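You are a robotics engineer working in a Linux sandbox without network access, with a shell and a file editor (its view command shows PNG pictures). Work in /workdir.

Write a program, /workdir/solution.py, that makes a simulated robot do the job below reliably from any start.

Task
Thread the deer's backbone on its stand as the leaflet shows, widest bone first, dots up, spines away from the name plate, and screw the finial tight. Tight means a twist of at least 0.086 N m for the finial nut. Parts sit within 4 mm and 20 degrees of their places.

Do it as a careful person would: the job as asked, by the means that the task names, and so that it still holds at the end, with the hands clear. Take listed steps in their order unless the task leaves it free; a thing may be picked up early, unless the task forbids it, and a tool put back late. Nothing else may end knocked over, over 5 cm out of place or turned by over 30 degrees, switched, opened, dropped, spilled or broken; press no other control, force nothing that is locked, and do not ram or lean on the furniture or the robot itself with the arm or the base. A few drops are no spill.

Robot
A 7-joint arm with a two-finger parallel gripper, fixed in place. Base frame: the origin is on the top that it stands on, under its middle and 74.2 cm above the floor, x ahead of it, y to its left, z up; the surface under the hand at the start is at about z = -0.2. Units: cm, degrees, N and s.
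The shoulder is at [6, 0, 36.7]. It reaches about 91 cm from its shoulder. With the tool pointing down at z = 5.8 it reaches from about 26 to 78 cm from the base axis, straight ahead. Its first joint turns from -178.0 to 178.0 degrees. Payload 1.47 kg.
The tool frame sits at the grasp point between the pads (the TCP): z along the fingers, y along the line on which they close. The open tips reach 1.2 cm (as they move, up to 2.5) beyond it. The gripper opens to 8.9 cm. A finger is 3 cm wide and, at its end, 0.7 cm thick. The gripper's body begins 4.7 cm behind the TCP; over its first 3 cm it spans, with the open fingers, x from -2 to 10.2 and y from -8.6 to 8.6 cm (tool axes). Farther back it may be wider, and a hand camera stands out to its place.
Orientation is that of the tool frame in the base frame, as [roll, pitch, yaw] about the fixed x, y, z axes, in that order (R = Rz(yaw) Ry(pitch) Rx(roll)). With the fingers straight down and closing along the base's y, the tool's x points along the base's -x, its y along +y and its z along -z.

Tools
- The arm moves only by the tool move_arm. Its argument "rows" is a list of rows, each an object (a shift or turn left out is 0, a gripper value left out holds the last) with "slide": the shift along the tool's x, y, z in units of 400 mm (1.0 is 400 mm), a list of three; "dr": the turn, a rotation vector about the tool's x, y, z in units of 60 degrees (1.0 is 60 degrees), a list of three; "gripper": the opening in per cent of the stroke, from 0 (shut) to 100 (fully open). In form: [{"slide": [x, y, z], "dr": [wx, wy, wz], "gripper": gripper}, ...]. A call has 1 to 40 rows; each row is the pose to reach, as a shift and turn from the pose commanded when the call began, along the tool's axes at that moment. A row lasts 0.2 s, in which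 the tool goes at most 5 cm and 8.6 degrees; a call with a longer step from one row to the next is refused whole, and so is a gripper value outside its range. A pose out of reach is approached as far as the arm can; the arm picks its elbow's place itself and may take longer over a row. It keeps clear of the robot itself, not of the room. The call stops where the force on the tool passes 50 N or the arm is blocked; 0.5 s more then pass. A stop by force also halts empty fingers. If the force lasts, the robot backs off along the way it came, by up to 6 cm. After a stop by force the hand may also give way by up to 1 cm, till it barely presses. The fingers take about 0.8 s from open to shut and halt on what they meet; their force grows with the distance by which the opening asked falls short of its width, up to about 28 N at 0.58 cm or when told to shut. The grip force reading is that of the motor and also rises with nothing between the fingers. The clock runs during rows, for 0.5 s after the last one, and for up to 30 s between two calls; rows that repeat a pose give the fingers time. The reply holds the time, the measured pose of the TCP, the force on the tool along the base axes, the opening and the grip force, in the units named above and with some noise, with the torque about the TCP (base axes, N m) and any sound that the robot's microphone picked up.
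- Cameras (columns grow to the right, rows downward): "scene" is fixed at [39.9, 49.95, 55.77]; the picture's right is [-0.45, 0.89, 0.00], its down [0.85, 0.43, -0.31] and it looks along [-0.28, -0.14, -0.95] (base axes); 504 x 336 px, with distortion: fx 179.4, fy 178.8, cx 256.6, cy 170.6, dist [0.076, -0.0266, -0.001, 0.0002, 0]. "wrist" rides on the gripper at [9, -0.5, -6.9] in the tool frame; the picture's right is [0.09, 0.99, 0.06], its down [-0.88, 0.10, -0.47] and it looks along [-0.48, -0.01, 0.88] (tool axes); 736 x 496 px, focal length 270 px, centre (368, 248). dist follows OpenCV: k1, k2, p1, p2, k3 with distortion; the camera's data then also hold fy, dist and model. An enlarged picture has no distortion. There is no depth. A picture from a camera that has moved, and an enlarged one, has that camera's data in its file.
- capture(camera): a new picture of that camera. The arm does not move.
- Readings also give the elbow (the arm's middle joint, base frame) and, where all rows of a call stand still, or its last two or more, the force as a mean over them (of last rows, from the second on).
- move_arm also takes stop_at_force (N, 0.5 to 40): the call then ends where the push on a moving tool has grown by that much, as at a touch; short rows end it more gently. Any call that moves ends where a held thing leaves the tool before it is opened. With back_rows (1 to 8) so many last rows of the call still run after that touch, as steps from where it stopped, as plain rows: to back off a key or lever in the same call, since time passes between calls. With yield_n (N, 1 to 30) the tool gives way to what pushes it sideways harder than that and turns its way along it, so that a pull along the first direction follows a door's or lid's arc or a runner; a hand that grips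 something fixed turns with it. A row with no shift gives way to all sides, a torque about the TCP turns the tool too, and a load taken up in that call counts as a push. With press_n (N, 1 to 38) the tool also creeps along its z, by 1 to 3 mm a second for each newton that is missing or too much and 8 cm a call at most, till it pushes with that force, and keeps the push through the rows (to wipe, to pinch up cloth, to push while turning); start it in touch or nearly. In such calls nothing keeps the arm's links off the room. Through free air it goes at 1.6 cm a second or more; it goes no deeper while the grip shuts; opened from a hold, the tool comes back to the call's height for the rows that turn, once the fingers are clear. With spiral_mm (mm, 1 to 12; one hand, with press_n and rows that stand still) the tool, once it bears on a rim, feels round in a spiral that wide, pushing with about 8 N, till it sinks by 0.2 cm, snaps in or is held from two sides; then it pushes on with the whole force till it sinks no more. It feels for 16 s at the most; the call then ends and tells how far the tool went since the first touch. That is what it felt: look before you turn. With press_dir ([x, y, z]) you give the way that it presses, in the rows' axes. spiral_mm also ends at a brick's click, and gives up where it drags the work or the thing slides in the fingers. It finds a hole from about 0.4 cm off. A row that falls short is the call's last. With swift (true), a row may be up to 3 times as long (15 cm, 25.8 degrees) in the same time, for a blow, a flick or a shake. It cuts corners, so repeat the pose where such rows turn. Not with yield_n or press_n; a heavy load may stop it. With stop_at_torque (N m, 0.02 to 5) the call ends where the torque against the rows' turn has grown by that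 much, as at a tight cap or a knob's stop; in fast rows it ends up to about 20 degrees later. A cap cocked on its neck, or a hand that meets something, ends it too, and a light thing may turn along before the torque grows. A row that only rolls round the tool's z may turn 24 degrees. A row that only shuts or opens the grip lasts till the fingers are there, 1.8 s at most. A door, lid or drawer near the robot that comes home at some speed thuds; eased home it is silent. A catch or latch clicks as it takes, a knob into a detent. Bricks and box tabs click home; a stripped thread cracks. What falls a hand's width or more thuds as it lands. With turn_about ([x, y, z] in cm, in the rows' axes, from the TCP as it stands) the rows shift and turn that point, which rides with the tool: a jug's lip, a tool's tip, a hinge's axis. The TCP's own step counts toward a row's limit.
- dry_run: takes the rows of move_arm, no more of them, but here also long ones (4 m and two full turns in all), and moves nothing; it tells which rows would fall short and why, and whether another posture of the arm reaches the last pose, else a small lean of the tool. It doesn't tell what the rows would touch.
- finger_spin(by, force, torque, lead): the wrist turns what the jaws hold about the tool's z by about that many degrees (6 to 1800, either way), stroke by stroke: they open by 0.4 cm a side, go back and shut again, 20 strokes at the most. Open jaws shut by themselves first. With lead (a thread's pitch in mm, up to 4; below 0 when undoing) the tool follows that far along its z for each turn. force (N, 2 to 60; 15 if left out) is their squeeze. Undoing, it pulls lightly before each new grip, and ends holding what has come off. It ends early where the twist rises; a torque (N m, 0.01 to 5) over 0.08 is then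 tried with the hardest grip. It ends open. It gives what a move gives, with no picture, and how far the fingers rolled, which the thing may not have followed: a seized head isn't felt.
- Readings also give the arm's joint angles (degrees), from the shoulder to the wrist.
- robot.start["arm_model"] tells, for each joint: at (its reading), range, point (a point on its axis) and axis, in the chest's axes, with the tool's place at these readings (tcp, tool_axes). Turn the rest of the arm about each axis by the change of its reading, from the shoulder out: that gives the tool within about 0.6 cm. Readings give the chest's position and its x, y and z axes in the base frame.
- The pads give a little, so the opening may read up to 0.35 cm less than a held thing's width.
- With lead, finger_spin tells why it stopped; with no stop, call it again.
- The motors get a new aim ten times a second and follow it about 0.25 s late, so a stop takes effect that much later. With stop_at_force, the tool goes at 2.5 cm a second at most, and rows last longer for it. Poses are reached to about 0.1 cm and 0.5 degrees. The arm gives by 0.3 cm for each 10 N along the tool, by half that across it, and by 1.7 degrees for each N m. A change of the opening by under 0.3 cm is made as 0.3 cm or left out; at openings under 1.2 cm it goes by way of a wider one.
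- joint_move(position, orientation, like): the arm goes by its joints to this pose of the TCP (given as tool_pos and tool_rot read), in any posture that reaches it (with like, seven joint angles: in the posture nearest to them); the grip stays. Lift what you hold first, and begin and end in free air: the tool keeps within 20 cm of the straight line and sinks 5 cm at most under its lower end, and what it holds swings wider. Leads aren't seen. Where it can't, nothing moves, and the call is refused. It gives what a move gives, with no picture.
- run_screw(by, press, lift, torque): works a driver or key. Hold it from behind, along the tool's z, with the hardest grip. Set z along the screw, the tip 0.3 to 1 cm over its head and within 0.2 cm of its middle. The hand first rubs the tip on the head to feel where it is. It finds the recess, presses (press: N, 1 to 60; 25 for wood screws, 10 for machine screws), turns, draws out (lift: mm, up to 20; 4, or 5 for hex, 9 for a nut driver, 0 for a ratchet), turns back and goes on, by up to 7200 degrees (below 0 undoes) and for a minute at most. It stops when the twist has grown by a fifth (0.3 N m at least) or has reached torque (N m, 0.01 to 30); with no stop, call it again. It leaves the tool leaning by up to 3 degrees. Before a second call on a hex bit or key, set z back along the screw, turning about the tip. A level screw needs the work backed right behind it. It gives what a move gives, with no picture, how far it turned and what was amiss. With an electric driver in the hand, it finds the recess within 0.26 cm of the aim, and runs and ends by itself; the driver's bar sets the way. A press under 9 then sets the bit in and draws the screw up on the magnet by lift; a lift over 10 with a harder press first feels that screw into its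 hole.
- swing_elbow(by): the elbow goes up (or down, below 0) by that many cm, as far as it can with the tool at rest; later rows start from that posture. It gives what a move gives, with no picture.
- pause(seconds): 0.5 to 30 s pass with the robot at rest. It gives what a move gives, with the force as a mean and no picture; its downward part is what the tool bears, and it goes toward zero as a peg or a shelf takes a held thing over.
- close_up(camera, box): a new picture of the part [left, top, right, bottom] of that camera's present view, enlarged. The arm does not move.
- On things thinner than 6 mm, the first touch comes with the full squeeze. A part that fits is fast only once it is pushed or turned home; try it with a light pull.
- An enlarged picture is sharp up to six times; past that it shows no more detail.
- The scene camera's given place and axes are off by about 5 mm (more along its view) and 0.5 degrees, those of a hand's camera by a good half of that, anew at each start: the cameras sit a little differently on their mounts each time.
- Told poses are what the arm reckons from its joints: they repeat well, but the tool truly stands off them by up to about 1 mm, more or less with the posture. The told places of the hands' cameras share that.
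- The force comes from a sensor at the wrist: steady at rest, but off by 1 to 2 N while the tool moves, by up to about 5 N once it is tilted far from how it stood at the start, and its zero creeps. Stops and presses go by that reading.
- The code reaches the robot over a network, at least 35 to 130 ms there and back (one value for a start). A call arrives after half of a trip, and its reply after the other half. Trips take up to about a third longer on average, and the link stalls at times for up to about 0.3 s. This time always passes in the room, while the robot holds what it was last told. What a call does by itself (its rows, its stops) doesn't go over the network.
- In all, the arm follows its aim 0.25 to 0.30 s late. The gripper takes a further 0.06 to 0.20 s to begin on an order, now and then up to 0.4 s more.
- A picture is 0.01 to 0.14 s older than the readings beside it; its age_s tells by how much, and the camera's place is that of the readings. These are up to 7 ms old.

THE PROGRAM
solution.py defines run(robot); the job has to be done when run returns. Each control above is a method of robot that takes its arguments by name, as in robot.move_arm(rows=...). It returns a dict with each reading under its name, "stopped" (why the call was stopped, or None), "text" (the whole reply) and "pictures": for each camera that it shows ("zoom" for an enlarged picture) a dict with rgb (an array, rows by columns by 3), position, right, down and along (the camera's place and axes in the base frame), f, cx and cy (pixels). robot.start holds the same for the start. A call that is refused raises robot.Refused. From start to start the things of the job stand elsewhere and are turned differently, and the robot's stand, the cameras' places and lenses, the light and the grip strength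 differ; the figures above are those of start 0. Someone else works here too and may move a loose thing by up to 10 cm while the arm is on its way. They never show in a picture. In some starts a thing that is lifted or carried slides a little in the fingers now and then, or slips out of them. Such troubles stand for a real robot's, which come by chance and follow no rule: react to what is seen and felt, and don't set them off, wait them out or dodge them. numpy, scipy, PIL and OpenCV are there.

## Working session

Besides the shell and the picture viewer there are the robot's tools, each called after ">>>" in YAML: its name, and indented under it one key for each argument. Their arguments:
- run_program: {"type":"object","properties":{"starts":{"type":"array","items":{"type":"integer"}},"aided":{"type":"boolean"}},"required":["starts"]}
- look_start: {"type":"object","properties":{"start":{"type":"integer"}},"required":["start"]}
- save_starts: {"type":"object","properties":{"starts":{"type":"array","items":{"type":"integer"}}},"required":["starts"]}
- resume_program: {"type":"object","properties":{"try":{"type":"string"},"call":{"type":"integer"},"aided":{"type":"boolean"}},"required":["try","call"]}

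Start 0 reads:
clock: 0.0
tool_pos: [9.94, 45.14, 25.71]
tool_rot: [180.0, 0.0, -179.9]
contact_force: [0.0, 0.0, 0.0]
torque: [0.0, 0.0, 0.0]
grip_width: 8.88
grip_force: 0.1
joint angles: [80.1, 1.8, 4.9, 127.0, -0.2, 51.2, -94.9]
elbow: [6.6, 6.09, 65.79]
chest position: [-0.01, -0.02, 36.69]
chest axes: [[1.0, 0.0004, 0.0], [-0.0004, 1.0, 0.0], [0.0, 0.0, 1.0]]
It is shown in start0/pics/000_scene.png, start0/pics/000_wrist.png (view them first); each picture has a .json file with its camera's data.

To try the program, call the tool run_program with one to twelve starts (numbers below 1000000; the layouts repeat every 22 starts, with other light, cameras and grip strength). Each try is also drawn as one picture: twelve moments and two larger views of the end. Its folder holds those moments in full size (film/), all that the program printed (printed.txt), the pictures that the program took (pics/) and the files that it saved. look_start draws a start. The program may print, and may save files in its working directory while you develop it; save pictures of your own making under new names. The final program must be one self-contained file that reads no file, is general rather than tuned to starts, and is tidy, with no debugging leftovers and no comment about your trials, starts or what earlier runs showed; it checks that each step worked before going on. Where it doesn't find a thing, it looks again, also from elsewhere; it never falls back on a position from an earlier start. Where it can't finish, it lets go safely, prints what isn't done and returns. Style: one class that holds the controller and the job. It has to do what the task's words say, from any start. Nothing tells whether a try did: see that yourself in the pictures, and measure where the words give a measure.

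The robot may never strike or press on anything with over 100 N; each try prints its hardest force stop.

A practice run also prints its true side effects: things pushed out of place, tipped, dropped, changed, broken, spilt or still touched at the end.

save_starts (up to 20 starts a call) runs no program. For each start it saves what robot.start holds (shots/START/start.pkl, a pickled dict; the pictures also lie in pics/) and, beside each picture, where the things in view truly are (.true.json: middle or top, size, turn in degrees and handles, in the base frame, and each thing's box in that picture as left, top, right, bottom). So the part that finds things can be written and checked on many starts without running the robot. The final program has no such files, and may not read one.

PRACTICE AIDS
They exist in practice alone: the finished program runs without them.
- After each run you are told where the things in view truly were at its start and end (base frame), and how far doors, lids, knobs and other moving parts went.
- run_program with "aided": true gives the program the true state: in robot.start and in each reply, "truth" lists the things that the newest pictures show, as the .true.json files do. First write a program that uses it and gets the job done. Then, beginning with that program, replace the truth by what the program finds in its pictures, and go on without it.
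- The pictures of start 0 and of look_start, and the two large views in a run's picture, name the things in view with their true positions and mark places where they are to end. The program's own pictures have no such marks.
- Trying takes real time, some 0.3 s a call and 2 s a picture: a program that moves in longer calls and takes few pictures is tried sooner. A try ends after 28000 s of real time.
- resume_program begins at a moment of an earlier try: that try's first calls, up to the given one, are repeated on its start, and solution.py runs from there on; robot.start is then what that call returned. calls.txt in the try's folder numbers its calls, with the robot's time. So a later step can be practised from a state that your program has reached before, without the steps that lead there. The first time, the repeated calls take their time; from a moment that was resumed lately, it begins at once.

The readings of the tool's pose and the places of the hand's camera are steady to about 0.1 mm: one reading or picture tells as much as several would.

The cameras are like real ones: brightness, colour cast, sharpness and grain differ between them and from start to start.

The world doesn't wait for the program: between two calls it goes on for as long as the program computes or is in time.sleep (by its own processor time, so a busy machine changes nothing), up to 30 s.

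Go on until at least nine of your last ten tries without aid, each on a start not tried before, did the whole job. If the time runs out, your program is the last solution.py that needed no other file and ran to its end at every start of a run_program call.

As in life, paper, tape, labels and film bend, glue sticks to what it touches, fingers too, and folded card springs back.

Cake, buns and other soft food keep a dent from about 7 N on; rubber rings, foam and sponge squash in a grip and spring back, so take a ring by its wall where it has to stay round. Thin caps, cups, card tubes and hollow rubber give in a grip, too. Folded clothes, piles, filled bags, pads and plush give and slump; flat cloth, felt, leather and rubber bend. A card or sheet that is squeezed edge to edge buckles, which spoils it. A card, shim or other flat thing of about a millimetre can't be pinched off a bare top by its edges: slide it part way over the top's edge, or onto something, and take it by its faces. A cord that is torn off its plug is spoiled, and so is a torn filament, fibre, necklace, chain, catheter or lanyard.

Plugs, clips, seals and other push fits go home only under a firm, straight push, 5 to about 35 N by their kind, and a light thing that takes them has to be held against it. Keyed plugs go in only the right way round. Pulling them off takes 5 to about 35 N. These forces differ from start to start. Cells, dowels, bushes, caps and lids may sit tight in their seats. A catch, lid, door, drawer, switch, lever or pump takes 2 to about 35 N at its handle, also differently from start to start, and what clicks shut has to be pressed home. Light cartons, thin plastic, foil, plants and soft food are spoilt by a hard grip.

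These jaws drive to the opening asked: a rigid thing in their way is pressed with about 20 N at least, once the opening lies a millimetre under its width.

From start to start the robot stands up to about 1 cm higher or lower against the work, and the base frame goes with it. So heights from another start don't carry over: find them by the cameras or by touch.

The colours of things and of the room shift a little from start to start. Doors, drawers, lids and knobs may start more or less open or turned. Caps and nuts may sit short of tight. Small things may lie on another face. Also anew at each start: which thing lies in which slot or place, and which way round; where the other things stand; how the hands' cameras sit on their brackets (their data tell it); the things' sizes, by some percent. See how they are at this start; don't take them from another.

```bash
cd /workdir; ls -laR . | head -50; cat start0/pics/*.json; nproc; free -g; python3 -c "import cv2, scipy, numpy; print(cv2.__version__, scipy.__version__, numpy.__version__)"; pip list 2>/dev/null
```

```text
.:
total 16
drwxr-xr-x  4 agent agent 4096 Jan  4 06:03 .
drwxr-xr-x 22 root  root  4096 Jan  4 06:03 ..
drwxr-xr-x  2 agent agent 4096 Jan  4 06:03 pics
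drwxr-xr-x  3 agent agent 4096 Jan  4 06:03 start0

./pics:
total 8
drwxr-xr-x 2 agent agent 4096 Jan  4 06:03 .
drwxr-xr-x 4 agent agent 4096 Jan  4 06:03 ..

./start0:
total 12
drwxr-xr-x 3 agent agent 4096 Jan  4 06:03 .
drwxr-xr-x 4 agent agent 4096 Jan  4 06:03 ..
drwxr-xr-x 2 agent agent 4096 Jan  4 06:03 pics

./start0/pics:
total 708
drwxr-xr-x 2 agent agent   4096 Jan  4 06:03 .
drwxr-xr-x 3 agent agent   4096 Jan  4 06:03 ..
-rw-r--r-- 1 agent agent    269 Jan  1  1970 000_scene.json
-rw-r--r-- 1 agent agent 289306 Jan  1  1970 000_scene.png
-rw-r--r-- 1 agent agent    195 Jan  1  1970 000_wrist.json
-rw-r--r-- 1 agent agent 415847 Jan  1  1970 000_wrist.png
{"position": [39.9, 49.95, 55.77], "right": [-0.4541, 0.891, 0.0], "down": [0.846, 0.4311, -0.3137], "along": [-0.2795, -0.1424, -0.9495], "f": 179.4, "cx": 256.6, "cy": 170.6, "fy": 178.8, "dist": [0.076, -0.0266, -0.001, 0.0002, 0], "model": "radial", "age_s": 0.117}{"position": [1.0, 44.65, 32.66], "right": [-0.0882, 0.9944, -0.0584], "down": [0.8754, 0.1055, 0.4718], "along": [0.4753, -0.0095, -0.8798], "f": 270.5, "cx": 368.0, "cy": 248.0, "age_s": 0.047}2
               total        used        free      shared  buff/cache   available
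Mem:               3           0           3           0           0           3
Swap:              0           0           0
4.12.0 1.16.1 2.3.5
```

View /workdir/start0/pics/000_scene.png

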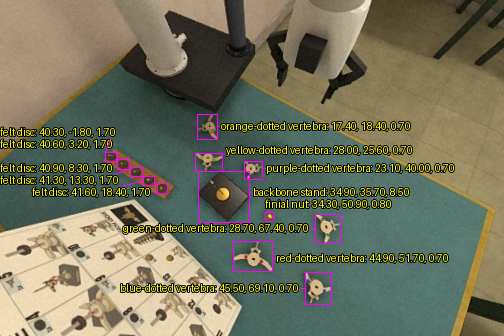

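View /workdir/start0/pics/000_wrist.png

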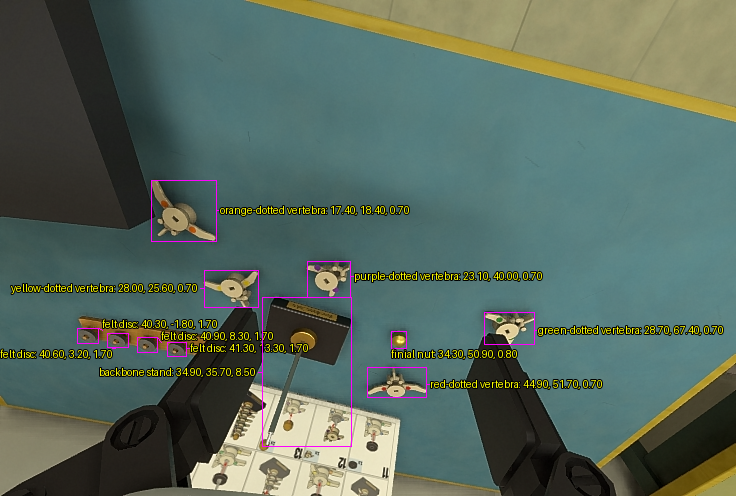

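>>> save_starts:
  starts: [0,1,2,3,4,5,6,7,8,9,10,11,12,13,14,15,16,17,18,19]

```text
shots/0: start.pkl, pics/000_scene.true.json, pics/000_wrist.true.json
shots/1: start.pkl, pics/000_scene.true.json, pics/000_wrist.true.json
shots/2: start.pkl, pics/000_scene.true.json, pics/000_wrist.true.json
shots/3: start.pkl, pics/000_scene.true.json, pics/000_wrist.true.json
shots/4: start.pkl, pics/000_scene.true.json, pics/000_wrist.true.json
shots/5: start.pkl, pics/000_scene.true.json, pics/000_wrist.true.json
shots/6: start.pkl, pics/000_scene.true.json, pics/000_wrist.true.json
shots/7: start.pkl, pics/000_scene.true.json, pics/000_wrist.true.json
shots/8: start.pkl, pics/000_scene.true.json, pics/000_wrist.true.json
shots/9: start.pkl, pics/000_scene.true.json, pics/000_wrist.true.json
shots/10: start.pkl, pics/000_scene.true.json, pics/000_wrist.true.json
shots/11: start.pkl, pics/000_scene.true.json, pics/000_wrist.true.json
shots/12: start.pkl, pics/000_scene.true.json, pics/000_wrist.true.json
shots/13: start.pkl, pics/000_scene.true.json, pics/000_wrist.true.json
shots/14: start.pkl, pics/000_scene.true.json, pics/000_wrist.true.json
shots/15: start.pkl, pics/000_scene.true.json, pics/000_wrist.true.json
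shots/16: start.pkl, pics/000_scene.true.json, pics/000_wrist.true.json
shots/17: start.pkl, pics/000_scene.true.json, pics/000_wrist.true.json
shots/18: start.pkl, pics/000_scene.true.json, pics/000_wrist.true.json
shots/19: start.pkl, pics/000_scene.true.json, pics/000_wrist.true.json
```

>>> look_start:
  start: 1

```text
clock: 0.0
tool_pos: [46.52, 2.16, 30.62]
tool_rot: [-180.0, 0.0, 179.9]
contact_force: [0.0, 0.0, 0.0]
torque: [0.0, 0.0, 0.0]
grip_width: 8.88
grip_force: 0.0
joint angles: [-91.0, 48.0, 109.7, 128.6, -45.9, 77.2, -139.9]
elbow: [10.59, -20.69, 57.6]
chest position: [-0.0, 0.0, 36.68]
chest axes: [[1.0, -0.0003, 0.0], [0.0003, 1.0, 0.0], [0.0, 0.0, 1.0]]
pictures: runs/002_start1/pics/000_scene.png, runs/002_start1/pics/000_wrist.png
```

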